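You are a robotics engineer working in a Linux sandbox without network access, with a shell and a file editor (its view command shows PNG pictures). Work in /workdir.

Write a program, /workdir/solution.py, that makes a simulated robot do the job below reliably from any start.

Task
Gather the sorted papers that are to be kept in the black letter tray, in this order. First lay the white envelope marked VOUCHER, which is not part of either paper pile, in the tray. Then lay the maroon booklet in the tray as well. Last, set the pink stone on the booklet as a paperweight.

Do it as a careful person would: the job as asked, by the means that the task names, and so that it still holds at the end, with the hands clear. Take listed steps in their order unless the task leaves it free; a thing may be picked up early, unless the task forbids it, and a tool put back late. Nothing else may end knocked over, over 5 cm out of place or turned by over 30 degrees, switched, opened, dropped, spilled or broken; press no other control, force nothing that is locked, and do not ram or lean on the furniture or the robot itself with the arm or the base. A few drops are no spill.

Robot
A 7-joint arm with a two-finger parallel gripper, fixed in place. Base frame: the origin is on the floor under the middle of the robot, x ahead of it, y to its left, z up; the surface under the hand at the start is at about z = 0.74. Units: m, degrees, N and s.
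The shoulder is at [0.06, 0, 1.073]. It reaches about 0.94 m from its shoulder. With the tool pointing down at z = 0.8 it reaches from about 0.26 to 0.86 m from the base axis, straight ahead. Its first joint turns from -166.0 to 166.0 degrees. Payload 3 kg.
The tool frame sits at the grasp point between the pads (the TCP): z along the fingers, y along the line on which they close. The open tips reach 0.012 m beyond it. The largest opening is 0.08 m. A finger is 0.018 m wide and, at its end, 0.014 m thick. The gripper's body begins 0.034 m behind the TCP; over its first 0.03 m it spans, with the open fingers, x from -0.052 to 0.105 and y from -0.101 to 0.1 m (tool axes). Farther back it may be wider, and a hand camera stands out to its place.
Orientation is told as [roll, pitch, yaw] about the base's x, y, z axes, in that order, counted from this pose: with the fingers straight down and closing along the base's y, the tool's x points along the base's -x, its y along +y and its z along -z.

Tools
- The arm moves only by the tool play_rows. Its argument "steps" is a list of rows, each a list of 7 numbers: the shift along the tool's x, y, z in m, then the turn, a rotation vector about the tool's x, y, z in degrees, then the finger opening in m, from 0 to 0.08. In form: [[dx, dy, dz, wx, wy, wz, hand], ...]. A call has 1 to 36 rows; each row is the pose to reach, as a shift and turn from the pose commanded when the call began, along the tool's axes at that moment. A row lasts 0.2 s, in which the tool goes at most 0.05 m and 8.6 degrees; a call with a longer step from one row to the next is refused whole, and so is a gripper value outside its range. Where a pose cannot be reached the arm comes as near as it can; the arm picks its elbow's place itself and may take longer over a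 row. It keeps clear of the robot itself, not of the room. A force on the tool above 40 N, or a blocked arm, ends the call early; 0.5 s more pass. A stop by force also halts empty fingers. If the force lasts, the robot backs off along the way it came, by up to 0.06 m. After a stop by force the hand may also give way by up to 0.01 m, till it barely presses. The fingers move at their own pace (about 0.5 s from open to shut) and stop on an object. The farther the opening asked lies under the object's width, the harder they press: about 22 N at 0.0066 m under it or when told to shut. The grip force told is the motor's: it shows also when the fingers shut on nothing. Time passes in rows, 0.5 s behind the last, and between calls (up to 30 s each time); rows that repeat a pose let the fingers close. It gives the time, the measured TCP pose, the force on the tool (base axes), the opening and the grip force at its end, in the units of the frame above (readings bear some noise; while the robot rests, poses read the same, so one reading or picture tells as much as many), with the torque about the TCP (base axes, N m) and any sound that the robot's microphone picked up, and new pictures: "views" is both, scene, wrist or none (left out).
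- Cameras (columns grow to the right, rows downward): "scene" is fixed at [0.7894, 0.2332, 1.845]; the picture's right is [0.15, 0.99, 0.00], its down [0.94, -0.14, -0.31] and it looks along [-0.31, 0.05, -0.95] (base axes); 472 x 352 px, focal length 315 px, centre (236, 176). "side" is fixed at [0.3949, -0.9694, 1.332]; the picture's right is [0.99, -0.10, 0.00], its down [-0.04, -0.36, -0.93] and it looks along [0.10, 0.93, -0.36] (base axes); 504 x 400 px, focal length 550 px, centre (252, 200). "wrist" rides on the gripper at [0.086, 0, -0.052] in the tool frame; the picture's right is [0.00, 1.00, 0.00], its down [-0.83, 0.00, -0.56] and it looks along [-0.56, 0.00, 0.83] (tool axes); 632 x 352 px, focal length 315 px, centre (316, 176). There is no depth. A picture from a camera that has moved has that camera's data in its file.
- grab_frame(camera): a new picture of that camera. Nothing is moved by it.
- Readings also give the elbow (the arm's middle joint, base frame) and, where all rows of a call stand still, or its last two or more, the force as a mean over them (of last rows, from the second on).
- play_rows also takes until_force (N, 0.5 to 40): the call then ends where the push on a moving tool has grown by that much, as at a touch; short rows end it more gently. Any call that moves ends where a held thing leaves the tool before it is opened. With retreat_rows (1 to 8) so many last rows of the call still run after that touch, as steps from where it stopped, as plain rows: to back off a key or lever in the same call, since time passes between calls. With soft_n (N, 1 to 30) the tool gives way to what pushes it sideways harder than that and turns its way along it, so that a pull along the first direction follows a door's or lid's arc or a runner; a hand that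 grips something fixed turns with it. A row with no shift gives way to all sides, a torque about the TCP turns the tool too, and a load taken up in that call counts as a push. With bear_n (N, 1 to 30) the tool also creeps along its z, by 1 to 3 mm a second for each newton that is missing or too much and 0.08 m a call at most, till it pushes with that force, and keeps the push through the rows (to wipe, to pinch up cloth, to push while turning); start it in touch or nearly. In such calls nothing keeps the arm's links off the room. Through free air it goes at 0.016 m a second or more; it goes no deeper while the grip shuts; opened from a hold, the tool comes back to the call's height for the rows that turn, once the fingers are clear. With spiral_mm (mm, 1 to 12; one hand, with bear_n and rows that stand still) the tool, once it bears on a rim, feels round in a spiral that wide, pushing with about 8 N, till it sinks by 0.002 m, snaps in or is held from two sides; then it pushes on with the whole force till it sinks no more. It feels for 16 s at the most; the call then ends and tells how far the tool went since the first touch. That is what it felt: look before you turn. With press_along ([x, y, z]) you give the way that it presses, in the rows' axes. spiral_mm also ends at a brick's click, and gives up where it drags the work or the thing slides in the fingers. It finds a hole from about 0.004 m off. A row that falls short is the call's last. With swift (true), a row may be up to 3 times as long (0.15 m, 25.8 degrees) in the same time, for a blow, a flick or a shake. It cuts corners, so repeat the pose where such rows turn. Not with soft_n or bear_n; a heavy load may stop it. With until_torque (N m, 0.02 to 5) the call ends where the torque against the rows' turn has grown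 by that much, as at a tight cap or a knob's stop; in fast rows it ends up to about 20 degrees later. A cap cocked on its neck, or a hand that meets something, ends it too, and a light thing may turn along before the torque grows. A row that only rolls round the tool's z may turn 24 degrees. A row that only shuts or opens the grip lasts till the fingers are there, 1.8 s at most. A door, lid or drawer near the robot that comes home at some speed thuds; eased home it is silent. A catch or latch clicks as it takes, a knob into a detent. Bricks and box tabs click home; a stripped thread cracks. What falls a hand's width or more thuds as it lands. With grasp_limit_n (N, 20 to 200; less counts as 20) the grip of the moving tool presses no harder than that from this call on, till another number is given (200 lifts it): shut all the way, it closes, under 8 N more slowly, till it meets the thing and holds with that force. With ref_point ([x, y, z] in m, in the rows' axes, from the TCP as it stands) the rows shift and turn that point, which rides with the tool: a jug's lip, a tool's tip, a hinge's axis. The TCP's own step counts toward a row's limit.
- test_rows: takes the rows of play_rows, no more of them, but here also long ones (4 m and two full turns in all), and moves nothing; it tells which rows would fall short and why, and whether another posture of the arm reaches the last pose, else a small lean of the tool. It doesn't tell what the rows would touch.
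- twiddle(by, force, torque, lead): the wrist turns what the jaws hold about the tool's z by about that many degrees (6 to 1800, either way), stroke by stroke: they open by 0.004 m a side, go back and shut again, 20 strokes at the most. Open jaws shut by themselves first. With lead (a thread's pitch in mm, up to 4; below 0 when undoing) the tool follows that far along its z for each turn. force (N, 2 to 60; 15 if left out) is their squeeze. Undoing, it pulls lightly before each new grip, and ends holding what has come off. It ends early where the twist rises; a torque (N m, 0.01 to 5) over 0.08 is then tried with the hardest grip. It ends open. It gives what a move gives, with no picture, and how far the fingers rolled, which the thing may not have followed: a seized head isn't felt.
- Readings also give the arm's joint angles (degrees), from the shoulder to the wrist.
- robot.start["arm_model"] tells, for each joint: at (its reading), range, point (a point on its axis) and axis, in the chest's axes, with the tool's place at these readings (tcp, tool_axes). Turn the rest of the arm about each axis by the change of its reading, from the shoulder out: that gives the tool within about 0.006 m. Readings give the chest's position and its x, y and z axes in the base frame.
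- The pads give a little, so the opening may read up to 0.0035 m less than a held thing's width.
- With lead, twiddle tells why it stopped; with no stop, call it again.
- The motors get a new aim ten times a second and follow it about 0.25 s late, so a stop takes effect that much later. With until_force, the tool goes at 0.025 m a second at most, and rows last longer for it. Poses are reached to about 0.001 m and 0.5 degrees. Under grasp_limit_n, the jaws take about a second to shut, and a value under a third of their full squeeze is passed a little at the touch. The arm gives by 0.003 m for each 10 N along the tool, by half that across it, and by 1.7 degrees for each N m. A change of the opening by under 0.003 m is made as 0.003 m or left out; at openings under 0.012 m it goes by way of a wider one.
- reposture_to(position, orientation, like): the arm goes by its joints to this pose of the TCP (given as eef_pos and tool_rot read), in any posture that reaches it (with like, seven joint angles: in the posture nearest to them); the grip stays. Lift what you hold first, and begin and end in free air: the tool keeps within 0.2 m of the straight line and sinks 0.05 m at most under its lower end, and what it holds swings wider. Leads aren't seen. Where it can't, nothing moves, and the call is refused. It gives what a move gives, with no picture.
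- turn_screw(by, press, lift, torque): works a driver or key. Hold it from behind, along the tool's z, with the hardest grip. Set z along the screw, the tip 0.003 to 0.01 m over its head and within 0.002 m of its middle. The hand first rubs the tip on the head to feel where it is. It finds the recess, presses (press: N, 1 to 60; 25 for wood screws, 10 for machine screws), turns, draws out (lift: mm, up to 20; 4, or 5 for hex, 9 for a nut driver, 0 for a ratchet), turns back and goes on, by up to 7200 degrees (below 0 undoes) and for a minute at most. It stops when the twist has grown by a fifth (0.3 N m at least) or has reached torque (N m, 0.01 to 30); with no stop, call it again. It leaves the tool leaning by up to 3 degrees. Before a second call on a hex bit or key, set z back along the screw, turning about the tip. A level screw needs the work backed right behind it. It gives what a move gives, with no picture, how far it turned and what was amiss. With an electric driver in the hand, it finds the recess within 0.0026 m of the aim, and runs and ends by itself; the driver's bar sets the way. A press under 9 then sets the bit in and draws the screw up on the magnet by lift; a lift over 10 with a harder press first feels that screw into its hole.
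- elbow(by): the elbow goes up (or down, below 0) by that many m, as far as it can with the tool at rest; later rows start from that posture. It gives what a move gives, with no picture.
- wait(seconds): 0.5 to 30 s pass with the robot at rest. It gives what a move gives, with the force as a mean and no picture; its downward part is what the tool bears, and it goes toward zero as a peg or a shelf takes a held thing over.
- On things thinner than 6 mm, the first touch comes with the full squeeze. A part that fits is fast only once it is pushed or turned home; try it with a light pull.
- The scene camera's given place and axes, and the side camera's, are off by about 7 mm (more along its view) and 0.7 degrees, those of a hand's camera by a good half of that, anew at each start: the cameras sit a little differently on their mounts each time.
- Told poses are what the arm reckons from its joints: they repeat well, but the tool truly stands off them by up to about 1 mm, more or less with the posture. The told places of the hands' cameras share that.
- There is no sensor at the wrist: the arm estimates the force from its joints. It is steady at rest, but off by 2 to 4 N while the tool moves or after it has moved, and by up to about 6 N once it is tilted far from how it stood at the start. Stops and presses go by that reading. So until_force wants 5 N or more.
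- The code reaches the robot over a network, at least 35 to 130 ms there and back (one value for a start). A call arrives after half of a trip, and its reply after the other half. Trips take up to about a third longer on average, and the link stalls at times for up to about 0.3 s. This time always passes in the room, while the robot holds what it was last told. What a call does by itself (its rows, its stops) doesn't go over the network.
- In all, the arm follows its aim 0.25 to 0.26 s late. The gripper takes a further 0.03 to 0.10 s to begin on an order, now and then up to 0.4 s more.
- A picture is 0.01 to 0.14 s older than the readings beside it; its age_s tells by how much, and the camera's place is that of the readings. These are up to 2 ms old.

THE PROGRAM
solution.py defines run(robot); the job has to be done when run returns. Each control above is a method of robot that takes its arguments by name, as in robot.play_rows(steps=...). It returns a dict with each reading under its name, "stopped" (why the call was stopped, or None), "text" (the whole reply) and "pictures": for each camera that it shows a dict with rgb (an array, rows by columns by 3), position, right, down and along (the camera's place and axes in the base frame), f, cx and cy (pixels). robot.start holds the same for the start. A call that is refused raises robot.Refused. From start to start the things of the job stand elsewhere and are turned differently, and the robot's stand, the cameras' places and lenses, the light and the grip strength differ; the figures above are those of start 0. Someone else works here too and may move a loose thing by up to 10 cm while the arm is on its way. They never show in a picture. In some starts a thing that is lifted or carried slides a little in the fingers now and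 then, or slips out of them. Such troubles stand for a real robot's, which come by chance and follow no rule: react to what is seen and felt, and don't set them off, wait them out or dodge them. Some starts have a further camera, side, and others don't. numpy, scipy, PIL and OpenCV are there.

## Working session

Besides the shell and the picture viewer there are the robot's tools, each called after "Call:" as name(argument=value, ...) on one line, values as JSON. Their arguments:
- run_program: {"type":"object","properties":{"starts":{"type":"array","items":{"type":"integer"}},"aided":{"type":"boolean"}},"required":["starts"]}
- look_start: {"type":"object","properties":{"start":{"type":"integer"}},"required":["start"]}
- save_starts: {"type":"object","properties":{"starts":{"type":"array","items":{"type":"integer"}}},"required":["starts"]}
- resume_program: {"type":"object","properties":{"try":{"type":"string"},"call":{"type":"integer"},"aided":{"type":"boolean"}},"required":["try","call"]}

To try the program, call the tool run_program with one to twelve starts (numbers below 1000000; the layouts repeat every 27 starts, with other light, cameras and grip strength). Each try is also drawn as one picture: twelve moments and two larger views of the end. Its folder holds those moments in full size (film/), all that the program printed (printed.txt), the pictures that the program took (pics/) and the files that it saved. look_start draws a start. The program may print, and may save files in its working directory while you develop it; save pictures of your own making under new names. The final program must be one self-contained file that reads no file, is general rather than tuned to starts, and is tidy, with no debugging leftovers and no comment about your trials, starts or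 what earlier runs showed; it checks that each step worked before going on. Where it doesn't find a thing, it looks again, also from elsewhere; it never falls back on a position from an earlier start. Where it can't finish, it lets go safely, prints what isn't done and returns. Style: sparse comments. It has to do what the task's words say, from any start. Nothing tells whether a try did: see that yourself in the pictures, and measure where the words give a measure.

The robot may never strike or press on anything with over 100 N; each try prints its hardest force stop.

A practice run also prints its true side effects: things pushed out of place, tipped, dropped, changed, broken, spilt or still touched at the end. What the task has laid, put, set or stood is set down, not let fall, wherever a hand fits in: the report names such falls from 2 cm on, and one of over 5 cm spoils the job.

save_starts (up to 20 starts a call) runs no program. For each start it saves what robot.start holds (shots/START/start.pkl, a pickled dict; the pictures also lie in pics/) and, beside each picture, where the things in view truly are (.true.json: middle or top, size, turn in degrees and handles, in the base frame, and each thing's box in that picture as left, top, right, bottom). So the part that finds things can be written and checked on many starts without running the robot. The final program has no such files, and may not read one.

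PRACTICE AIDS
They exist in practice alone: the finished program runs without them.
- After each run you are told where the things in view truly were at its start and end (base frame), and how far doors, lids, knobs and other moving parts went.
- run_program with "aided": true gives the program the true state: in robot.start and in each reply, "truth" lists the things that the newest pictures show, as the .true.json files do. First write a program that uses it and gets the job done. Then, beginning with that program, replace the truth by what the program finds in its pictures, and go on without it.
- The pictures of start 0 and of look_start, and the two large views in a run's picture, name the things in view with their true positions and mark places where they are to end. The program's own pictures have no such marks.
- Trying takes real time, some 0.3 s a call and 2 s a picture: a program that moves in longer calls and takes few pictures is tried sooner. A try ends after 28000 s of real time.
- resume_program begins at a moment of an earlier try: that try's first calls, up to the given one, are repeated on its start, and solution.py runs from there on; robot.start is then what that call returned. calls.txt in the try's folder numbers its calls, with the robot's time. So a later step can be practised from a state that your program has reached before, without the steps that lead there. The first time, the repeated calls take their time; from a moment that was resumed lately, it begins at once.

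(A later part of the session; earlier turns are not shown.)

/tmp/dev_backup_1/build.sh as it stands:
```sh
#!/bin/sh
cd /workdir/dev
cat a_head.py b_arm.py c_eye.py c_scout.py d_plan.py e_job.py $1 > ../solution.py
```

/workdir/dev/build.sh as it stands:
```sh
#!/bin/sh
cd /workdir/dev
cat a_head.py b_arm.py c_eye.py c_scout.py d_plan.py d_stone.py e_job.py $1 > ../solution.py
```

Call:
run_program(starts=[200,201,202,203,204,205,206,207,208,209,210,211])

```text
start 200: the program ran to its end; ended at 427 s after 244 calls; force stops 0; side effects: none; picture: runs/072_start200/film.png
truly, at the start (base frame, m): voucher envelope middle [0.713, 0.004, 0.741], turned -124.0 degrees; letter tray top [0.358, 0.421, 0.744], turned 155.0 degrees; maroon booklet middle [0.654, 0.192, 0.742], turned -55.0 degrees; rose quartz stone middle [0.348, 0.782, 0.803], turned -40.0 degrees; letter tray middle [0.358, 0.421, 0.773], turned 155.0 degrees
truly, at the end (base frame, m): voucher envelope middle [0.344, 0.394, 0.745], turned 155.0 degrees; letter tray top [0.358, 0.421, 0.744], turned 155.0 degrees; maroon booklet middle [0.338, 0.387, 0.747], turned 66.0 degrees; rose quartz stone middle [0.336, 0.388, 0.778], turned -119.0 degrees; letter tray middle [0.358, 0.421, 0.772], turned 155.0 degrees
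truly, parts that move: button of the front black pen slides from 0 (shut) to 6 (open) mm: -0 at the start, -0 to -0 on the way, -0 at the end; button of the rear black pen slides from 0 (shut) to 6 (open) mm: -0 at the start, -0 to -0 on the way, -0 at the end; button of the side black pen slides from 0 (shut) to 6 (open) mm: -0 at the start, -0 to -0 on the way, -0 at the end; button of the blue pen slides from 0 (shut) to 6 (open) mm: -0 at the start, -0 to -0 on the way, -0 at the end; top pages of the notebook turns from 0 (shut) to 178 (open) degrees: -0 at the start, -0 to -0 on the way, -0 at the end; near louvred closet door turns from 0 (shut) to 75 (open) degrees: 0 at the start, 0 to 0 on the way, 0 at the end

start 201: the program ran to its end; ended at 325 s after 226 calls; force stops 0; side effects: none; picture: runs/072_start201/film.png
truly, at the start (base frame, m): voucher envelope middle [0.819, -0.184, 0.741], turned -96.0 degrees; letter tray top [0.34, 0.32, 0.744], turned 41.0 degrees; maroon booklet middle [0.722, 0.092, 0.742], turned 78.0 degrees; rose quartz stone middle [0.383, 0.746, 0.803], turned -40.0 degrees; letter tray middle [0.34, 0.32, 0.772], turned 41.0 degrees
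truly, at the end (base frame, m): voucher envelope middle [0.312, 0.357, 0.745], turned 40.0 degrees; letter tray top [0.34, 0.32, 0.744], turned 41.0 degrees; maroon booklet middle [0.306, 0.362, 0.747], turned 130.0 degrees; rose quartz stone middle [0.304, 0.363, 0.778], turned -140.0 degrees; letter tray middle [0.34, 0.32, 0.772], turned 41.0 degrees
truly, parts that move: button of the front black pen slides from 0 (shut) to 6 (open) mm: -0 at the start, -0 to -0 on the way, -0 at the end; button of the side black pen slides from 0 (shut) to 6 (open) mm: -0 at the start, -0 to -0 on the way, -0 at the end; button of the blue pen slides from 0 (shut) to 6 (open) mm: -0 at the start, -0 to -0 on the way, -0 at the end; top pages of the notebook turns from 0 (shut) to 178 (open) degrees: -0 at the start, -0 to -0 on the way, -0 at the end; near louvred closet door turns from 0 (shut) to 75 (open) degrees: 0 at the start, 0 to 0 on the way, 0 at the end

start 202: the program ran to its end; ended at 347 s after 202 calls; force stops 0; side effects: none; picture: runs/072_start202/film.png
truly, at the start (base frame, m): voucher envelope middle [0.843, -0.215, 0.741], turned -137.0 degrees; letter tray top [0.361, 0.239, 0.744], turned 53.0 degrees; maroon booklet middle [0.6, -0.052, 0.742], turned 140.0 degrees; rose quartz stone middle [0.348, 0.711, 0.803], turned -40.0 degrees; letter tray middle [0.361, 0.239, 0.772], turned 53.0 degrees
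truly, at the end (base frame, m): voucher envelope middle [0.327, 0.269, 0.745], turned -127.0 degrees; letter tray top [0.361, 0.239, 0.744], turned 52.0 degrees; maroon booklet middle [0.322, 0.273, 0.747], turned -37.0 degrees; rose quartz stone middle [0.318, 0.268, 0.778], turned -40.0 degrees; letter tray middle [0.361, 0.239, 0.772], turned 52.0 degrees
truly, parts that move: button of the front black pen slides from 0 (shut) to 6 (open) mm: -0 at the start, -0 to -0 on the way, -0 at the end; button of the side black pen slides from 0 (shut) to 6 (open) mm: -0 at the start, -0 to -0 on the way, -0 at the end; button of the blue pen slides from 0 (shut) to 6 (open) mm: -0 at the start, -0 to -0 on the way, -0 at the end; top pages of the notebook turns from 0 (shut) to 178 (open) degrees: -0 at the start, -0 to -0 on the way, -0 at the end; near louvred closet door turns from 0 (shut) to 75 (open) degrees: 0 at the start, 0 to 0 on the way, 0 at the end

start 203: the program ran to its end; ended at 279 s after 186 calls; force stops 0; side effects: none; picture: runs/072_start203/film.png
truly, at the start (base frame, m): voucher envelope middle [0.59, -0.024, 0.741], turned 147.0 degrees; letter tray top [0.382, 0.326, 0.744], turned -123.0 degrees; maroon booklet middle [0.677, 0.157, 0.742], turned 21.0 degrees; rose quartz stone middle [0.347, 0.782, 0.803], turned -40.0 degrees; letter tray middle [0.382, 0.326, 0.772], turned -123.0 degrees
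truly, at the end (base frame, m): voucher envelope middle [0.348, 0.358, 0.745], turned -122.0 degrees; letter tray top [0.382, 0.326, 0.744], turned -123.0 degrees; maroon booklet middle [0.339, 0.362, 0.747], turned 148.0 degrees; rose quartz stone middle [0.335, 0.363, 0.778], turned -120.0 degrees; letter tray middle [0.382, 0.326, 0.772], turned -123.0 degrees
truly, parts that move: button of the front black pen slides from 0 (shut) to 6 (open) mm: -0 at the start, -0 to -0 on the way, -0 at the end; button of the rear black pen slides from 0 (shut) to 6 (open) mm: -0 at the start, -0 to -0 on the way, -0 at the end; button of the side black pen slides from 0 (shut) to 6 (open) mm: -0 at the start, -0 to -0 on the way, -0 at the end; button of the blue pen slides from 0 (shut) to 6 (open) mm: -0 at the start, -0 to -0 on the way, -0 at the end; top pages of the notebook turns from 0 (shut) to 178 (open) degrees: -0 at the start, -0 to -0 on the way, -0 at the end; near louvred closet door turns from 0 (shut) to 75 (open) degrees: 0 at the start, 0 to 0 on the way, 0 at the end

start 204: the program ran to its end; ended at 328 s after 184 calls; force stops 0; side effects: none; picture: runs/072_start204/film.png
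truly, at the start (base frame, m): voucher envelope middle [0.841, -0.085, 0.741], turned 149.0 degrees; letter tray top [0.445, 0.228, 0.744], turned -49.0 degrees; maroon booklet middle [0.652, 0.062, 0.742], turned -138.0 degrees; rose quartz stone middle [0.383, 0.746, 0.803], turned -40.0 degrees; letter tray middle [0.445, 0.228, 0.772], turned -49.0 degrees
truly, at the end (base frame, m): voucher envelope middle [0.438, 0.215, 0.745], turned -50.0 degrees; letter tray top [0.445, 0.228, 0.744], turned -49.0 degrees; maroon booklet middle [0.408, 0.194, 0.747], turned 41.0 degrees; rose quartz stone middle [0.409, 0.193, 0.778], turned -140.0 degrees; letter tray middle [0.445, 0.228, 0.772], turned -49.0 degrees
truly, parts that move: button of the front black pen slides from 0 (shut) to 6 (open) mm: -0 at the start, -0 to -0 on the way, -0 at the end; button of the side black pen slides from 0 (shut) to 6 (open) mm: -0 at the start, -0 to -0 on the way, -0 at the end; button of the blue pen slides from 0 (shut) to 6 (open) mm: -0 at the start, -0 to -0 on the way, -0 at the end; top pages of the notebook turns from 0 (shut) to 178 (open) degrees: -0 at the start, -0 to -0 on the way, -0 at the end; near louvred closet door turns from 0 (shut) to 75 (open) degrees: 0 at the start, 0 to 0 on the way, 0 at the end

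start 205: the program ran to its end; ended at 343 s after 197 calls; force stops 1, the hardest at 40 N; side effects: none; picture: runs/072_start205/film.png
truly, at the start (base frame, m): voucher envelope middle [0.773, -0.159, 0.741], turned 58.0 degrees; letter tray top [0.381, 0.308, 0.744], turned -42.0 degrees; maroon booklet middle [0.603, 0.134, 0.742], turned 31.0 degrees; rose quartz stone middle [0.312, 0.746, 0.803], turned -40.0 degrees; letter tray middle [0.381, 0.308, 0.772], turned -42.0 degrees; note sheet middle [0.418, 0.612, 0.74], its own corners [[0.33, 0.631, 0.74], [0.366, 0.538, 0.74], [0.506, 0.592, 0.74], [0.47, 0.685, 0.74]], 100% lying open; navy box lid middle [0.219, 0.737, 0.759], turned -47.0 degrees; dried starfish middle [0.205, 0.762, 0.783], turned 3.0 degrees
truly, at the end (base frame, m): voucher envelope middle [0.354, 0.278, 0.745], turned -42.0 degrees; letter tray top [0.381, 0.308, 0.744], turned -42.0 degrees; maroon booklet middle [0.348, 0.271, 0.747], turned -132.0 degrees; rose quartz stone middle [0.346, 0.273, 0.778], turned -130.0 degrees; letter tray middle [0.381, 0.308, 0.772], turned -42.0 degrees
truly, parts that move: button of the front black pen slides from 0 (shut) to 6 (open) mm: -0 at the start, -0 to -0 on the way, -0 at the end; button of the rear black pen slides from 0 (shut) to 6 (open) mm: -0 at the start, -0 to -0 on the way, -0 at the end; button of the blue pen slides from 0 (shut) to 6 (open) mm: -0 at the start, -0 to -0 on the way, -0 at the end; button of the side black pen slides from 0 (shut) to 6 (open) mm: -0 at the start, -0 to -0 on the way, -0 at the end; top pages of the notebook turns from 0 (shut) to 178 (open) degrees: -0 at the start, -0 to -0 on the way, -0 at the end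; near louvred closet door turns from 0 (shut) to 75 (open) degrees: 0 at the start, 0 to 0 on the way, 0 at the end

start 206: the program ran to its end; ended at 347 s after 203 calls; force stops 0; side effects: none; picture: runs/072_start206/film.png
truly, at the start (base frame, m): voucher envelope middle [0.685, -0.039, 0.741], turned 178.0 degrees; letter tray top [0.347, 0.346, 0.744], turned 163.0 degrees; maroon booklet middle [0.516, 0.058, 0.742], turned 140.0 degrees; rose quartz stone middle [0.312, 0.746, 0.803], turned -40.0 degrees
truly, at the end (base frame, m): voucher envelope middle [0.337, 0.306, 0.745], turned -17.0 degrees; letter tray top [0.347, 0.346, 0.744], turned 163.0 degrees; maroon booklet middle [0.331, 0.303, 0.747], turned 73.0 degrees; rose quartz stone middle [0.326, 0.304, 0.778], turned -110.0 degrees; letter tray middle [0.347, 0.346, 0.772], turned 163.0 degrees
truly, parts that move: button of the front black pen slides from 0 (shut) to 6 (open) mm: -0 at the start, -0 to -0 on the way, -0 at the end; button of the side black pen slides from 0 (shut) to 6 (open) mm: -0 at the start, -0 to -0 on the way, -0 at the end; button of the blue pen slides from 0 (shut) to 6 (open) mm: -0 at the start, -0 to -0 on the way, -0 at the end; top pages of the notebook turns from 0 (shut) to 178 (open) degrees: -0 at the start, -0 to -0 on the way, -0 at the end; near louvred closet door turns from 0 (shut) to 75 (open) degrees: 0 at the start, 0 to 0 on the way, 0 at the end

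start 207: the program ran to its end; ended at 1439 s after 914 calls; force stops 0; side effects: none; picture: runs/072_start207/film.png
truly, at the start (base frame, m): voucher envelope middle [0.817, 0.015, 0.741], turned 74.0 degrees; letter tray top [0.394, 0.367, 0.744], turned 137.0 degrees; maroon booklet middle [0.578, 0.11, 0.742], turned -174.0 degrees; rose quartz stone middle [0.348, 0.782, 0.803], turned -40.0 degrees
truly, at the end (base frame, m): voucher envelope middle [0.363, 0.335, 0.745], turned -43.0 degrees; letter tray top [0.395, 0.365, 0.744], turned 137.0 degrees; maroon booklet middle [0.357, 0.33, 0.747], turned 47.0 degrees; rose quartz stone middle [0.356, 0.327, 0.778], turned -48.0 degrees; letter tray middle [0.395, 0.365, 0.772], turned 137.0 degrees
truly, parts that move: button of the front black pen slides from 0 (shut) to 6 (open) mm: -0 at the start, -0 to -0 on the way, -0 at the end; button of the side black pen slides from 0 (shut) to 6 (open) mm: -0 at the start, -0 to -0 on the way, -0 at the end; button of the rear black pen slides from 0 (shut) to 6 (open) mm: -0 at the start, -0 to -0 on the way, -0 at the end; button of the blue pen slides from 0 (shut) to 6 (open) mm: -0 at the start, -0 to -0 on the way, -0 at the end; closet side desk drawer slides from 0 (shut) to 300 (open) mm: 0 at the start, 0 to 0 on the way, 0 at the end; top pages of the notebook turns from 0 (shut) to 178 (open) degrees: -0 at the start, -0 to -0 on the way, -0 at the end; near louvred closet door turns from 0 (shut) to 75 (open) degrees: 0 at the start, 0 to 0 on the way, 0 at the end

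start 208: the program ran to its end; ended at 342 s after 184 calls; force stops 1, the hardest at 40 N; side effects: none; picture: runs/072_start208/film.png
truly, at the start (base frame, m): voucher envelope middle [0.801, -0.069, 0.741], turned -159.0 degrees; letter tray top [0.356, 0.353, 0.744], turned 140.0 degrees; maroon booklet middle [0.545, 0.084, 0.742], turned -44.0 degrees; rose quartz stone middle [0.383, 0.746, 0.803], turned -40.0 degrees
truly, at the end (base frame, m): voucher envelope middle [0.331, 0.324, 0.745], turned -40.0 degrees; letter tray top [0.356, 0.353, 0.744], turned 140.0 degrees; maroon booklet middle [0.325, 0.319, 0.747], turned -131.0 degrees; rose quartz stone middle [0.323, 0.323, 0.778], turned -140.0 degrees; letter tray middle [0.356, 0.353, 0.772], turned 140.0 degrees
truly, parts that move: button of the front black pen slides from 0 (shut) to 6 (open) mm: -0 at the start, -0 to -0 on the way, -0 at the end; button of the rear black pen slides from 0 (shut) to 6 (open) mm: -0 at the start, -0 to -0 on the way, -0 at the end; button of the side black pen slides from 0 (shut) to 6 (open) mm: -0 at the start, -0 to -0 on the way, -0 at the end; button of the blue pen slides from 0 (shut) to 6 (open) mm: -0 at the start, -0 to -0 on the way, -0 at the end; top pages of the notebook turns from 0 (shut) to 178 (open) degrees: -0 at the start, -0 to -0 on the way, -0 at the end; near louvred closet door turns from 0 (shut) to 75 (open) degrees: 0 at the start, 0 to 0 on the way, 0 at the end

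start 209: the program ran to its end; ended at 292 s after 167 calls; force stops 1, the hardest at 40 N; side effects: none; picture: runs/072_start209/film.png
truly, at the start (base frame, m): voucher envelope middle [0.736, -0.002, 0.741], turned 140.0 degrees; letter tray top [0.41, 0.339, 0.744], turned -45.0 degrees; maroon booklet middle [0.577, 0.132, 0.742], turned 28.0 degrees; rose quartz stone middle [0.312, 0.746, 0.803], turned -40.0 degrees; letter tray middle [0.41, 0.339, 0.772], turned -45.0 degrees; navy box lid middle [0.219, 0.737, 0.759], turned -47.0 degrees; dried starfish middle [0.205, 0.762, 0.783], turned 3.0 degrees; navy keepsake box middle [0.219, 0.737, 0.755], turned -47.0 degrees
truly, at the end (base frame, m): voucher envelope middle [0.38, 0.311, 0.745], turned -45.0 degrees; letter tray top [0.41, 0.339, 0.744], turned -45.0 degrees; maroon booklet middle [0.376, 0.307, 0.747], turned -135.0 degrees; rose quartz stone middle [0.376, 0.305, 0.778], turned -43.0 degrees; letter tray middle [0.41, 0.339, 0.772], turned -45.0 degrees
truly, parts that move: button of the front black pen slides from 0 (shut) to 6 (open) mm: -0 at the start, -0 to -0 on the way, -0 at the end; button of the rear black pen slides from 0 (shut) to 6 (open) mm: -0 at the start, -0 to -0 on the way, -0 at the end; button of the side black pen slides from 0 (shut) to 6 (open) mm: -0 at the start, -0 to -0 on the way, -0 at the end; button of the blue pen slides from 0 (shut) to 6 (open) mm: -0 at the start, -0 to -0 on the way, -0 at the end; top pages of the notebook turns from 0 (shut) to 178 (open) degrees: -0 at the start, -0 to -0 on the way, -0 at the end; near louvred closet door turns from 0 (shut) to 75 (open) degrees: 0 at the start, 0 to 0 on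 the way, 0 at the end

start 210: the program ran to its end; ended at 347 s after 261 calls; force stops 0; side effects: none; picture: runs/072_start210/film.png
truly, at the start (base frame, m): voucher envelope middle [0.887, -0.103, 0.741], turned -33.0 degrees; letter tray top [0.443, 0.261, 0.744], turned 129.0 degrees; maroon booklet middle [0.651, 0.011, 0.742], turned 68.0 degrees; rose quartz stone middle [0.383, 0.746, 0.803], turned -40.0 degrees
truly, at the end (base frame, m): voucher envelope middle [0.41, 0.236, 0.745], turned 130.0 degrees; letter tray top [0.443, 0.261, 0.744], turned 129.0 degrees; maroon booklet middle [0.408, 0.231, 0.747], turned -141.0 degrees; rose quartz stone middle [0.404, 0.234, 0.778], turned -140.0 degrees; letter tray middle [0.443, 0.261, 0.772], turned 129.0 degrees
truly, parts that move: button of the front black pen slides from 0 (shut) to 6 (open) mm: -0 at the start, -0 to -0 on the way, -0 at the end; button of the rear black pen slides from 0 (shut) to 6 (open) mm: -0 at the start, -0 to -0 on the way, -0 at the end; button of the side black pen slides from 0 (shut) to 6 (open) mm: -0 at the start, -0 to -0 on the way, -0 at the end; button of the blue pen slides from 0 (shut) to 6 (open) mm: -0 at the start, -0 to -0 on the way, -0 at the end; closet side desk drawer slides from 0 (shut) to 300 (open) mm: 0 at the start, 0 to 0 on the way, 0 at the end; top pages of the notebook turns from 0 (shut) to 178 (open) degrees: -0 at the start, -0 to -0 on the way, -0 at the end; near louvred closet door turns from 0 (shut) to 75 (open) degrees: 0 at the start, 0 to 0 on the way, 0 at the end

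start 211: the program ran to its end; ended at 366 s after 249 calls; force stops 0; side effects: none; picture: runs/072_start211/film.png
truly, at the start (base frame, m): voucher envelope middle [0.363, -0.401, 0.741], turned -24.0 degrees; letter tray top [0.444, 0.048, 0.744], turned -69.0 degrees; maroon booklet middle [0.495, -0.252, 0.742], turned 89.0 degrees; rose quartz stone middle [0.698, 0.307, 0.803], turned -85.0 degrees; green highlighter cap middle [0.711, -0.545, 0.847], turned -163.0 degrees
truly, at the end (base frame, m): voucher envelope middle [0.403, 0.034, 0.745], turned 112.0 degrees; letter tray top [0.444, 0.048, 0.744], turned -69.0 degrees; maroon booklet middle [0.396, 0.032, 0.747], turned -158.0 degrees; rose quartz stone middle [0.393, 0.031, 0.778], turned -65.0 degrees; letter tray middle [0.444, 0.048, 0.772], turned -69.0 degrees; note sheet middle [0.678, 0.137, 0.74], its own corners [[0.63, 0.213, 0.74], [0.589, 0.122, 0.74], [0.726, 0.061, 0.74], [0.767, 0.152, 0.74]], 100% lying open
truly, parts that move: button of the front black pen slides from 0 (shut) to 6 (open) mm: -0 at the start, -0 to -0 on the way, -0 at the end; button of the side black pen slides from 0 (shut) to 6 (open) mm: -0 at the start, -0 to -0 on the way, -0 at the end; button of the blue pen slides from 0 (shut) to 6 (open) mm: -0 at the start, -0 to -0 on the way, -0 at the end; top pages of the notebook turns from 0 (shut) to 178 (open) degrees: -0 at the start, -0 to -0 on the way, -0 at the end; near louvred closet door turns from 0 (shut) to 75 (open) degrees: 0 at the start, 0 to 0 on the way, 0 at the end
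```

View /workdir/runs/072_start207/film.png

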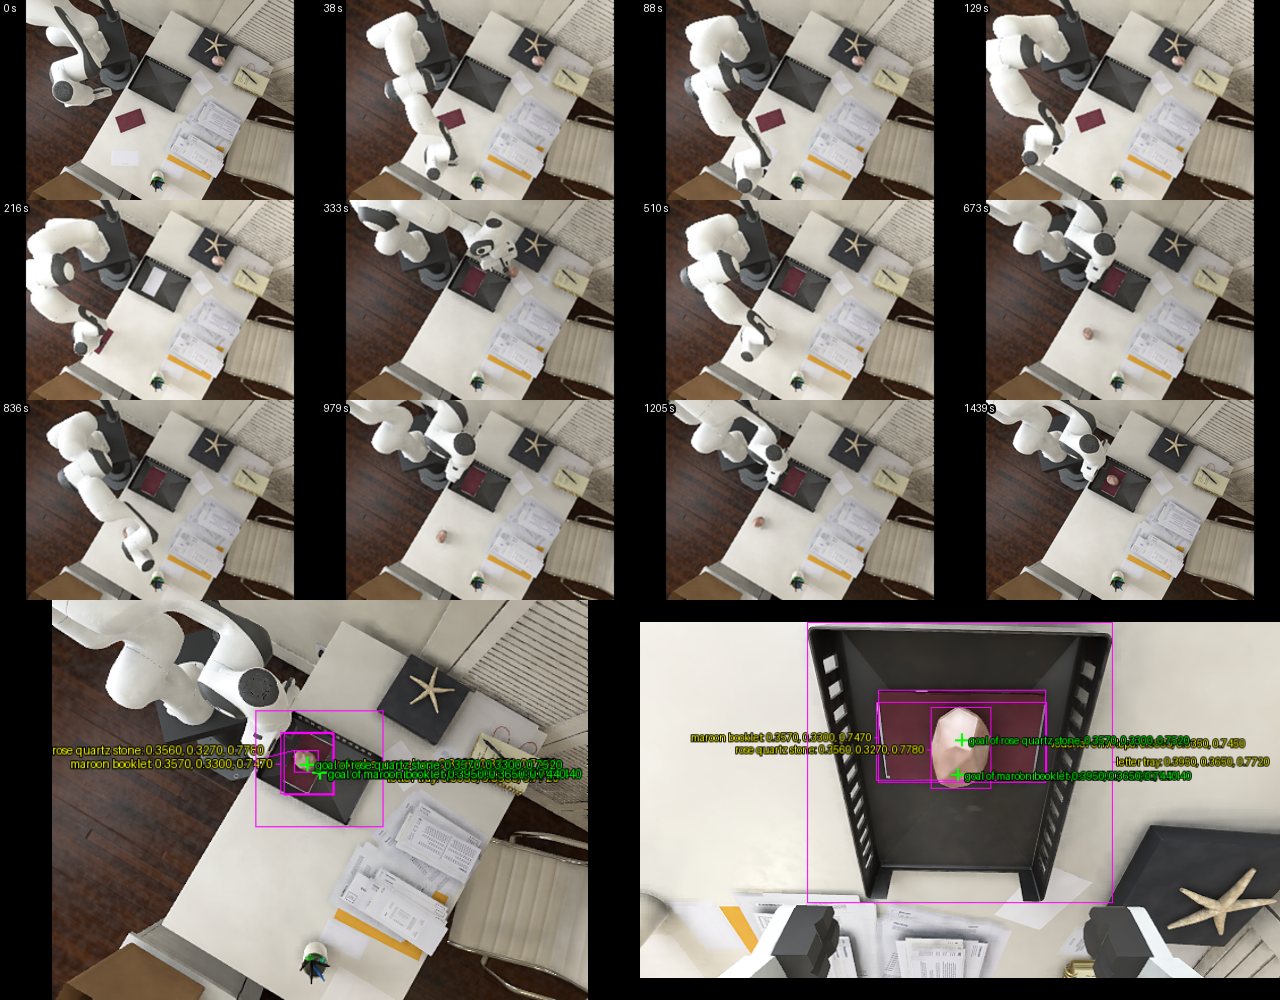

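```bash
cd /workdir && cat runs/072_start2*/printed.txt | head; ls runs/072_start207 runs/072_start207/film; ls runs/072_start207/pics | wc -l; head -5 runs/072_start207/calls.txt | cut -c1-220; grep -n -i grab runs/072_start207/calls.txt | wc -l
```

```text
runs/072_start207:
calls.txt
film
film.png
pics
printed.txt
solution.py

runs/072_start207/film:
00_0s.png
01_38s.png
02_88s.png
03_129s.png
04_216s.png
05_333s.png
06_510s.png
07_673s.png
08_836s.png
09_979s.png
10_1205s.png
11_1439s.png
650
1 2.6 s play_rows
2 2.7 s grab_frame
3 2.9 s grab_frame
4 4.6 s play_rows
5 4.7 s grab_frame
322
```

```bash
cd /workdir && cp solution.py dev/final_072.py && cat dev/f_trace.py | head -120 && cat dev/mkresume.py | head -40 && cat dev/y_weigh.py
```

```text
# ---- development tracing (not part of the final file) ----
import pickle, inspect, traceback
LOG = open('log.txt', 'w')
np.set_printoptions(suppress=True, linewidth=200, precision=3)
def log(*a):
    print('  ' * len(STACK), *a, file=LOG, flush=True)
STACK, REC, T, JOB = [], [], {}, []
NAMES = {'voucher envelope': 'envelope', 'maroon booklet': 'booklet', 'letter tray': 'tray', 'rose quartz stone': 'stone'}

class Spy:
    def __init__(self, robot):
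        self._r, self.start, self.Refused, self.n, self.last = robot, robot.start, robot.Refused, 0, robot.start
        self.note(robot.start, 'start')
    def note(self, r, name):
        for t in r.get('truth') or []:
            if 'centre' in t:
                old = T.get(t['name'])
                if old and t['name'] in NAMES and (norm(np.array(old['centre']) - t['centre']) > 0.003 or t.get('tilt') != old.get('tilt')):
                    log('~', NAMES[t['name']], np.subtract(t['centre'], old['centre']), round(wrap(t['yaw'] - old['yaw'])), 'z', t['centre'][2], 'tilt', t.get('tilt'), '#%d' % self.n)
                T[t['name']] = t
            elif t['name'] == 'letter tray':
                T['traytop'] = t
        if name != 'grab_frame': self.last = r
        if r.get('stopped') and 'grown' not in r['stopped'] and not ('until' in self.kw and '40 N' not in r['stopped']): log('STOP', '#%d' % self.n, r['stopped'][:150])
        if 'sound' in r.get('text', '').lower() or 'thud' in r.get('text', ''): log('SOUND', [l for l in r['text'].split('\n') if 'sound' in l.lower() or 'thud' in l])
        for cam, p in (r.get('pictures') or {}).items():
            REC.append(dict(tag=STACK[-1] if STACK else 'start', stack=list(STACK), cam=cam, pic=p, T=dict(T), n=self.n, mount=JOB[0].scout.mount if JOB else None,
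                            seen=[t['name'] for t in r.get('truth') or []], reply={k: v for k, v in self.last.items() if k not in ('pictures', 'truth')}))
    kw = ''
    def __getattr__(self, name):
        def call(**kw):
            self.kw = ' '.join(kw)
            r = getattr(self._r, name)(**kw); self.n += 1
            self.note(r, name)
            return r
        return call

def tspot(n):
    if n == 'tray': t = T.get('traytop'); return t and Spot(np.array(t['top'][:2]), t['yaw'] + 270)
    t = T.get({v: k for k, v in NAMES.items()}[n])
    return t and Spot(np.array(t['centre'][:3 if n == 'stone' else 2]), t['yaw'] + (0 if n == 'envelope' else 90))

def show(x):
    d = JOB[0].scout.desk
    if isinstance(x, Paper): return x.name
    if isinstance(x, Stone): return f'{d.uv(x.centre[:2])} foot {foot(x):.3f} tilt {tilt(x.axes):.0f}'
    if isinstance(x, Spot): return f'{d.uv(x.centre[:2])} {wrap(x.angle - d.yaw, 180):.0f}'
    if isinstance(x, np.ndarray) and len(x) == 2: return str(d.uv(x))
    if isinstance(x, (float, np.floating)): return f'{x:.3f}'
    return '' if isinstance(x, Planner) else str(x)

def trace(cls, name, enter=False):
    f = getattr(cls, name)
    def g(self, *a):
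        if enter: log(name, *map(show, a))
        STACK.append(name); n0 = len(REC)
        try: r = f(self, *a)
        finally: STACK.pop()
        arm, extra = JOB[0].arm, ''
        if name.startswith('find'):
            t = tspot(a[0].name if a else name[5:])
            if t and name == 'find_stone': extra = f"err {(1000 * (r.centre - r.axes @ [.003, 0, -.003] - t.centre)).round(1)} {tilt(r.axes) - T['rose quartz stone']['tilt']:.0f}"
            elif t: extra = f'err {(1000 * (r.centre - t.centre)).round(1)} {wrap(r.angle - t.angle, 360 if name == "find_tray" else 180):.1f}'
            extra += f' pics {len(REC) - n0}'
        if name == 'calibrate': extra = f'{self.mount[:3] * 1000} {np.degrees(self.mount[3:])} pics {len(REC) - n0}'
        if name == 'survey' and 'rose quartz stone' in T:
            st = T['rose quartz stone']; extra = f"desk yaw {self.desk.yaw:.2f} stone uv {self.desk.uv(st['centre'][:2]) - [self.desk.end, 0]}"
        if name in ('take', 'lay', 'move_stone', 'carry_stone'): extra = f'w {arm.width} q {arm.joints.round()}'
        if not (name.endswith('still_there') and r) and not (name == 'stroke'): log(name, *([] if enter else map(show, a[:1])), '->', show(r), extra, '#%d' % arm.robot.n)
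        return r
    setattr(cls, name, g)
for n in ('survey', 'calibrate', 'find', 'find_tray', 'find_stone', 'still_there', 'stone_still_there'): trace(Scout, n)
for n in ('take', 'lay', 'move_stone', 'carry_stone', 'drag_stone', 'let_go'): trace(Job, n)
trace(Job, 'stroke', True)
_plan = StonePlanner.plan
def plan(self, *a):
    r = _plan(self, *a); log('plan', r and r[0], r and r[1]); return r
StonePlanner.plan = plan
_feel = Arm.feel
def feel(self, goal, *a):
    n = self.robot.n; r = _feel(self, goal, *a); (self.robot.n - n > 1 or not r or "stone" in STACK[-1]) and log("feel", r, (1000 * (self.pose - goal)[:3]).round(), 'calls', self.robot.n - n, self.robot.last['contact_force'], bool(self.stopped)); return r
Arm.feel = feel
_do = Job.do
def do(self):
    JOB.append(self); _do(self)
Job.do = do
_run = run
def run(robot):
    try: _run(Spy(robot))
    finally: pickle.dump(REC, open('rec.pkl', 'wb'))
"""mkresume.py RUN TAIL: builds a solution.py that restores the job's state of RUN and runs TAIL's go(job)."""
import sys, pickle, os, re, numpy as np
os.system('/workdir/dev/build.sh'); sys.path.insert(0, '/workdir')
from solution import *
R = pickle.load(open(f'/workdir/runs/{sys.argv[1]}/rec.pkl', 'rb'))
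sv = [x for x in R if x['tag'] == 'survey']; st = R[0]['reply']
sh = (np.array(st['chest position']) + st['arm_model']['point'][0])[:2]
v = View([x for x in sv if x['cam'] == 'wrist'][-1]['pic'], 0.08); mount = R[-1]['mount']
g = guess_desk([View(x['pic'], 0.08 if x['cam'] == 'wrist' else None) for x in sv[:-1]], sh)
desk = measure_desk(v, g, sh); tint = desk_tint(v, desk); v.seat(mount); desk = measure_desk(v, desk, sh)
os.system('/workdir/dev/build.sh f_trace.py')
open('/workdir/solution.py', 'a').write(f'''
def _run(robot):
    robot.start = dict(robot.start, **{{'arm_model': {{'point': [{list(st['arm_model']['point'][0])!r}]}}, 'chest position': {list(st['chest position'])!r}}})
    job = Job(robot); JOB.append(job); s = job.scout
    job.arm.pose[5] = job.arm.bearing(job.arm.pose[:2]) + 45 + wrap(job.arm.pose[5] - job.arm.bearing(job.arm.pose[:2]) - 45)
    job.arm.desk = s.desk = Desk({float(desk.yaw)}, {desk.origin.tolist()}, {float(desk.end)})
    s.tint, s.mount = np.array({tint.tolist()}), np.array({mount.tolist()})
    try:
        s.spots[BOOKLET] = s.find_tray()
        go(job)
    except GiveUp as e:
        job.let_go(); print('GAVE UP', e)
''' + open('/workdir/dev/' + sys.argv[2]).read())
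def go(job):
    job.weigh_down(); job.arm.move(job.arm.raised(HIGH_Z))
```

```bash
cd /workdir && dev/build.sh f_trace.py
```

```text
(no output)
```

Call:
run_program(starts=[207], aided=true)

```text
start 207: the program ran to its end; ended at 331 s after 198 calls; force stops 0; side effects: none; picture: runs/073_start207/film.png
truly, at the start (base frame, m): voucher envelope middle [0.817, 0.015, 0.741], turned 74.0 degrees; letter tray top [0.394, 0.367, 0.744], turned 137.0 degrees; maroon booklet middle [0.578, 0.11, 0.742], turned -174.0 degrees; rose quartz stone middle [0.348, 0.782, 0.803], turned -40.0 degrees
truly, at the end (base frame, m): voucher envelope middle [0.362, 0.335, 0.745], turned -42.0 degrees; letter tray top [0.394, 0.367, 0.744], turned 137.0 degrees; maroon booklet middle [0.358, 0.331, 0.747], turned 48.0 degrees; rose quartz stone middle [0.357, 0.332, 0.778], turned -142.0 degrees; letter tray middle [0.394, 0.367, 0.772], turned 137.0 degrees
truly, parts that move: button of the front black pen slides from 0 (shut) to 6 (open) mm: -0 at the start, -0 to -0 on the way, -0 at the end; button of the side black pen slides from 0 (shut) to 6 (open) mm: -0 at the start, -0 to -0 on the way, -0 at the end; button of the rear black pen slides from 0 (shut) to 6 (open) mm: -0 at the start, -0 to -0 on the way, -0 at the end; button of the blue pen slides from 0 (shut) to 6 (open) mm: -0 at the start, -0 to -0 on the way, -0 at the end; closet side desk drawer slides from 0 (shut) to 300 (open) mm: 0 at the start, 0 to 0 on the way, 0 at the end; top pages of the notebook turns from 0 (shut) to 178 (open) degrees: -0 at the start, -0 to -0 on the way, -0 at the end; near louvred closet door turns from 0 (shut) to 75 (open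) degrees: 0 at the start, 0 to 0 on the way, 0 at the end
```

```bash
cd /workdir && ls runs/072_start207/pics | sed -n '100,140p' | tr '\n' ' '; echo; cat runs/072_start207/pics/$(ls runs/072_start207/pics | grep json | sed -n 100p); echo; sed -n '165,300p' runs/072_start207/calls.txt | awk '{printf "%s:%s:%s ", $1,$2,substr($4,1,4)}'; cat dev/y_drop.py; cat runs/073_start207/log.txt | tail -22 | cut -c1-200
```

```text
152_wrist.png 154_wrist.json 154_wrist.png 155_wrist.json 155_wrist.png 163_wrist.json 163_wrist.png 165_wrist.json 165_wrist.png 173_wrist.json 173_wrist.png 175_wrist.json 175_wrist.png 183_wrist.json 183_wrist.png 184_wrist.json 184_wrist.png 197_wrist.json 197_wrist.png 198_scene.json 198_scene.png 201_wrist.json 201_wrist.png 203_wrist.json 203_wrist.png 207_wrist.json 207_wrist.png 211_wrist.json 211_wrist.png 222_wrist.json 222_wrist.png 223_wrist.json 223_wrist.png 227_wrist.json 227_wrist.png 229_wrist.json 229_wrist.png 232_wrist.json 232_wrist.png 234_wrist.json 234_wrist.png 
{"position": [0.2562, 0.217, 1.0008], "right": [-0.7427, 0.6696, -0.0013], "down": [0.5533, 0.6147, 0.5622], "along": [0.3773, 0.4167, -0.8271], "f": 315.2, "cx": 316.0, "cy": 176.0, "age_s": 0.019}
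165:280.5:play 166:280.6:grab 167:281.0:grab 168:286.4:play 169:288.9:play 170:289.1:grab 171:290.3:play 172:290.4:grab 173:295.9:play 174:298.6:play 175:298.7:grab 176:305.4:play 177:307.6:play 178:308.4:play 179:308.5:grab 180:309.6:play 181:312.4:play 182:313.6:play 183:315.8:play 184:317.6:play 185:319.2:play 186:320.8:play 187:326.1:play 188:327.1:play 189:327.2:grab 190:327.4:grab 191:332.8:play 192:335.0:play 193:335.1:grab 194:336.4:play 195:336.6:grab 196:342.2:play 197:344.0:play 198:344.1:grab 199:346.5:play 200:346.6:grab 201:346.8:grab 202:350.1:play 203:351.1:play 204:351.3:grab 205:352.4:play 206:355.4:play 207:356.2:play 208:357.4:play 209:359.2:play 210:364.6:play 211:366.8:play 212:369.7:play 213:371.1:play 214:372.8:play 215:373.6:play 216:376.7:play 217:376.8:grab 218:382.1:play 219:384.6:repo 220:384.7:grab 221:385.6:play 222:387.2:repo 223:389.3:play 224:391.0:repo 225:391.2:grab 226:392.3:play 227:393.1:repo 228:398.4:play 229:400.2:play 230:401.0:play 231:403.3:repo 232:403.4:grab 233:406.4:play 234:406.6:grab 235:409.9:play 236:410.7:play 237:410.8:grab 238:411.9:play 239:414.6:play 240:416.3:play 241:417.3:play 242:419.3:play 243:420.9:play 244:422.4:play 245:424.0:play 246:424.8:play 247:426.1:repo 248:429.1:play 249:429.2:grab 250:429.3:grab 251:434.6:play 252:434.8:grab 253:436.3:play 254:436.4:grab 255:442.0:play 256:443.8:play 257:443.9:grab 258:446.7:play 259:446.8:grab 260:447.0:grab 261:447.1:grab 262:447.3:grab 263:451.3:play 264:452.8:play 265:452.9:grab 266:453.1:grab 267:453.2:grab 268:453.4:grab 269:454.5:play 270:457.1:play 271:458.3:play 272:459.3:play 273:461.4:play 274:462.9:play 275:464.4:play 276:466.0:play 277:466.8:play 278:467.8:play 279:469.7:repo 280:472.5:play 281:472.6:grab 282:477.9:play 283:478.0:grab 284:480.6:repo 285:481.8:play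 286:482.6:play 287:484.6:repo 288:485.5:play 289:485.6:grab 290:486.7:repo 291:491.9:play 292:493.8:play 293:496.1:repo 294:496.2:grab 295:496.3:grab 296:499.3:play 297:499.4:grab 298:499.5:grab 299:499.6:grab 300:499.8:grab def go(job):
    arm, scout = job.arm, job.scout
    first = scout.find_stone().centre[:2]
    carry = Job.carry_stone
    for f in FRACTIONS:
        end = scout.find(BOOKLET, True).centre
        at = first + f * (end - first)
        def dropping(self, goal):
            z = DESK_Z + TRAY_HEIGHT + 0.055
            if arm.move(arm.raised(z), step=0.015):
                arm.move(np.r_[at, z, goal[3:]], step=0.025, spin=6)
                arm.play([arm.pose] * 3, grip=OPEN); arm.play([arm.pose] * 3, grip=0.0)
                done.append(1)
            return False
        done = []
        Job.carry_stone = dropping
        for _ in range(4):
            if not done: job.move_stone(scout.find_stone(), lift(at, DESK_Z + 0.04))
        Job.carry_stone = carry
        log('==== DROPPED', f, scout.desk.uv(at)); n = robot_calls = arm.robot.n
        scout.find_tray()
        job.weigh_down()
        t = T['rose quartz stone']
        print(f, 'calls', arm.robot.n - n, 'tilt', t['tilt'], t['centre'])
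    arm.move(arm.raised(HIGH_Z))
   ~ booklet [-0.001  0.001 -0.088] 0 z 0.786 tilt 45 #150
   ~ booklet [ 0.001  0.001 -0.005] 0 z 0.781 tilt 41 #151
   ~ booklet [ 0.003  0.003 -0.007] 0 z 0.774 tilt 32 #152
   ~ booklet [ 0.003  0.003 -0.006] 0 z 0.768 tilt 24 #153
   ~ booklet [ 0.003  0.002 -0.012] -1 z 0.756 tilt 10 #154
   ~ booklet [-0.001 -0.001 -0.009] 1 z 0.747 tilt 0 #155
 lay booklet -> True w 0.0796 q [ 26.  34.  26. 100. -10.  95. -81.] #156
 find booklet -> [-0.026  0.145] 2 err [ 0.8 -0.1] -0.9 pics 4 #162
 find_stone -> [-0.355  0.456] foot 0.775 tilt 0 err [ 0.1 -0.7  0.3] 0 pics 3 #168
 find booklet -> [-0.027  0.144] 3 err [0.2 0.2] -0.7 pics 4 #174
   plan [  0.35    0.783   0.801   0.     35.    229.698] [  0.357   0.331   0.776   0.     35.    129.698]
   feel True [-0. -0. -1.] calls 1 [1.4, -0.8, 2.3] False
     ~ stone [0.   0.   0.06] 0 z 0.863 tilt 0 #182
     ~ stone [ 0.009 -0.45  -0.001] -102 z 0.862 tilt 1 #183
     ~ stone [ 0.     0.001 -0.084] 0 z 0.778 tilt 1 #184
     feel True [-0.  0. 11.] calls 1 [0.4, 0.7, -2.8] True
   carry_stone [  0.357   0.331   0.776   0.     35.    129.698] -> True w 0.0642 q [ 58.  25.  -2. 135. -51.  44. -28.] #184
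   ~ stone [ 0.    -0.001  0.   ] 0 z 0.778 tilt 0 #185
 move_stone [-0.355  0.456] foot 0.775 tilt 0 -> True w 0.0801 q [ 60.  18.   2. 135. -44.  52. -32.] #186
 find_tray -> [-0.028  0.197] -87 err [1.  1.7] 0.4 pics 2 #190
 find_stone -> [-0.024  0.144] foot 0.749 tilt 0 err [ 0.6 -0.6 -0.9] 0 pics 3 #195
 find booklet -> [-0.026  0.143] 3 err [-0.3 -1.7] -0.3 pics 1 #197
```

```bash
cd /workdir && python3 dev/mkresume.py 073_start207 y_weigh.py && tail -5 solution.py
```

```text
        go(job)
    except GiveUp as e:
        job.let_go(); print('GAVE UP', e)
def go(job):
    job.weigh_down(); job.arm.move(job.arm.raised(HIGH_Z))
```

Call:
resume_program(try="072_start207", call=188, aided=true)

```text
start 207: the program ran to its end; ended at 1506 s after 780 calls; force stops 0; side effects: none; picture: runs/074_start207/film.png
truly, at the start (base frame, m): voucher envelope middle [0.817, 0.015, 0.741], turned 74.0 degrees; letter tray top [0.394, 0.367, 0.744], turned 137.0 degrees; maroon booklet middle [0.578, 0.11, 0.742], turned -174.0 degrees; rose quartz stone middle [0.348, 0.782, 0.803], turned -40.0 degrees
truly, at the end (base frame, m): voucher envelope middle [0.363, 0.335, 0.745], turned -43.0 degrees; letter tray top [0.395, 0.365, 0.744], turned 137.0 degrees; maroon booklet middle [0.357, 0.33, 0.747], turned 47.0 degrees; rose quartz stone middle [0.361, 0.329, 0.778], turned 45.0 degrees; letter tray middle [0.395, 0.365, 0.772], turned 137.0 degrees
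truly, parts that move: button of the front black pen slides from 0 (shut) to 6 (open) mm: -0 at the start, -0 to -0 on the way, -0 at the end; button of the side black pen slides from 0 (shut) to 6 (open) mm: -0 at the start, -0 to -0 on the way, -0 at the end; closet side desk drawer slides from 0 (shut) to 300 (open) mm: 0 at the start, 0 to 0 on the way, 0 at the end; top pages of the notebook turns from 0 (shut) to 178 (open) degrees: -0 at the start, -0 to -0 on the way, -0 at the end; near louvred closet door turns from 0 (shut) to 75 (open) degrees: 0 at the start, 0 to 0 on the way, 0 at the end
```

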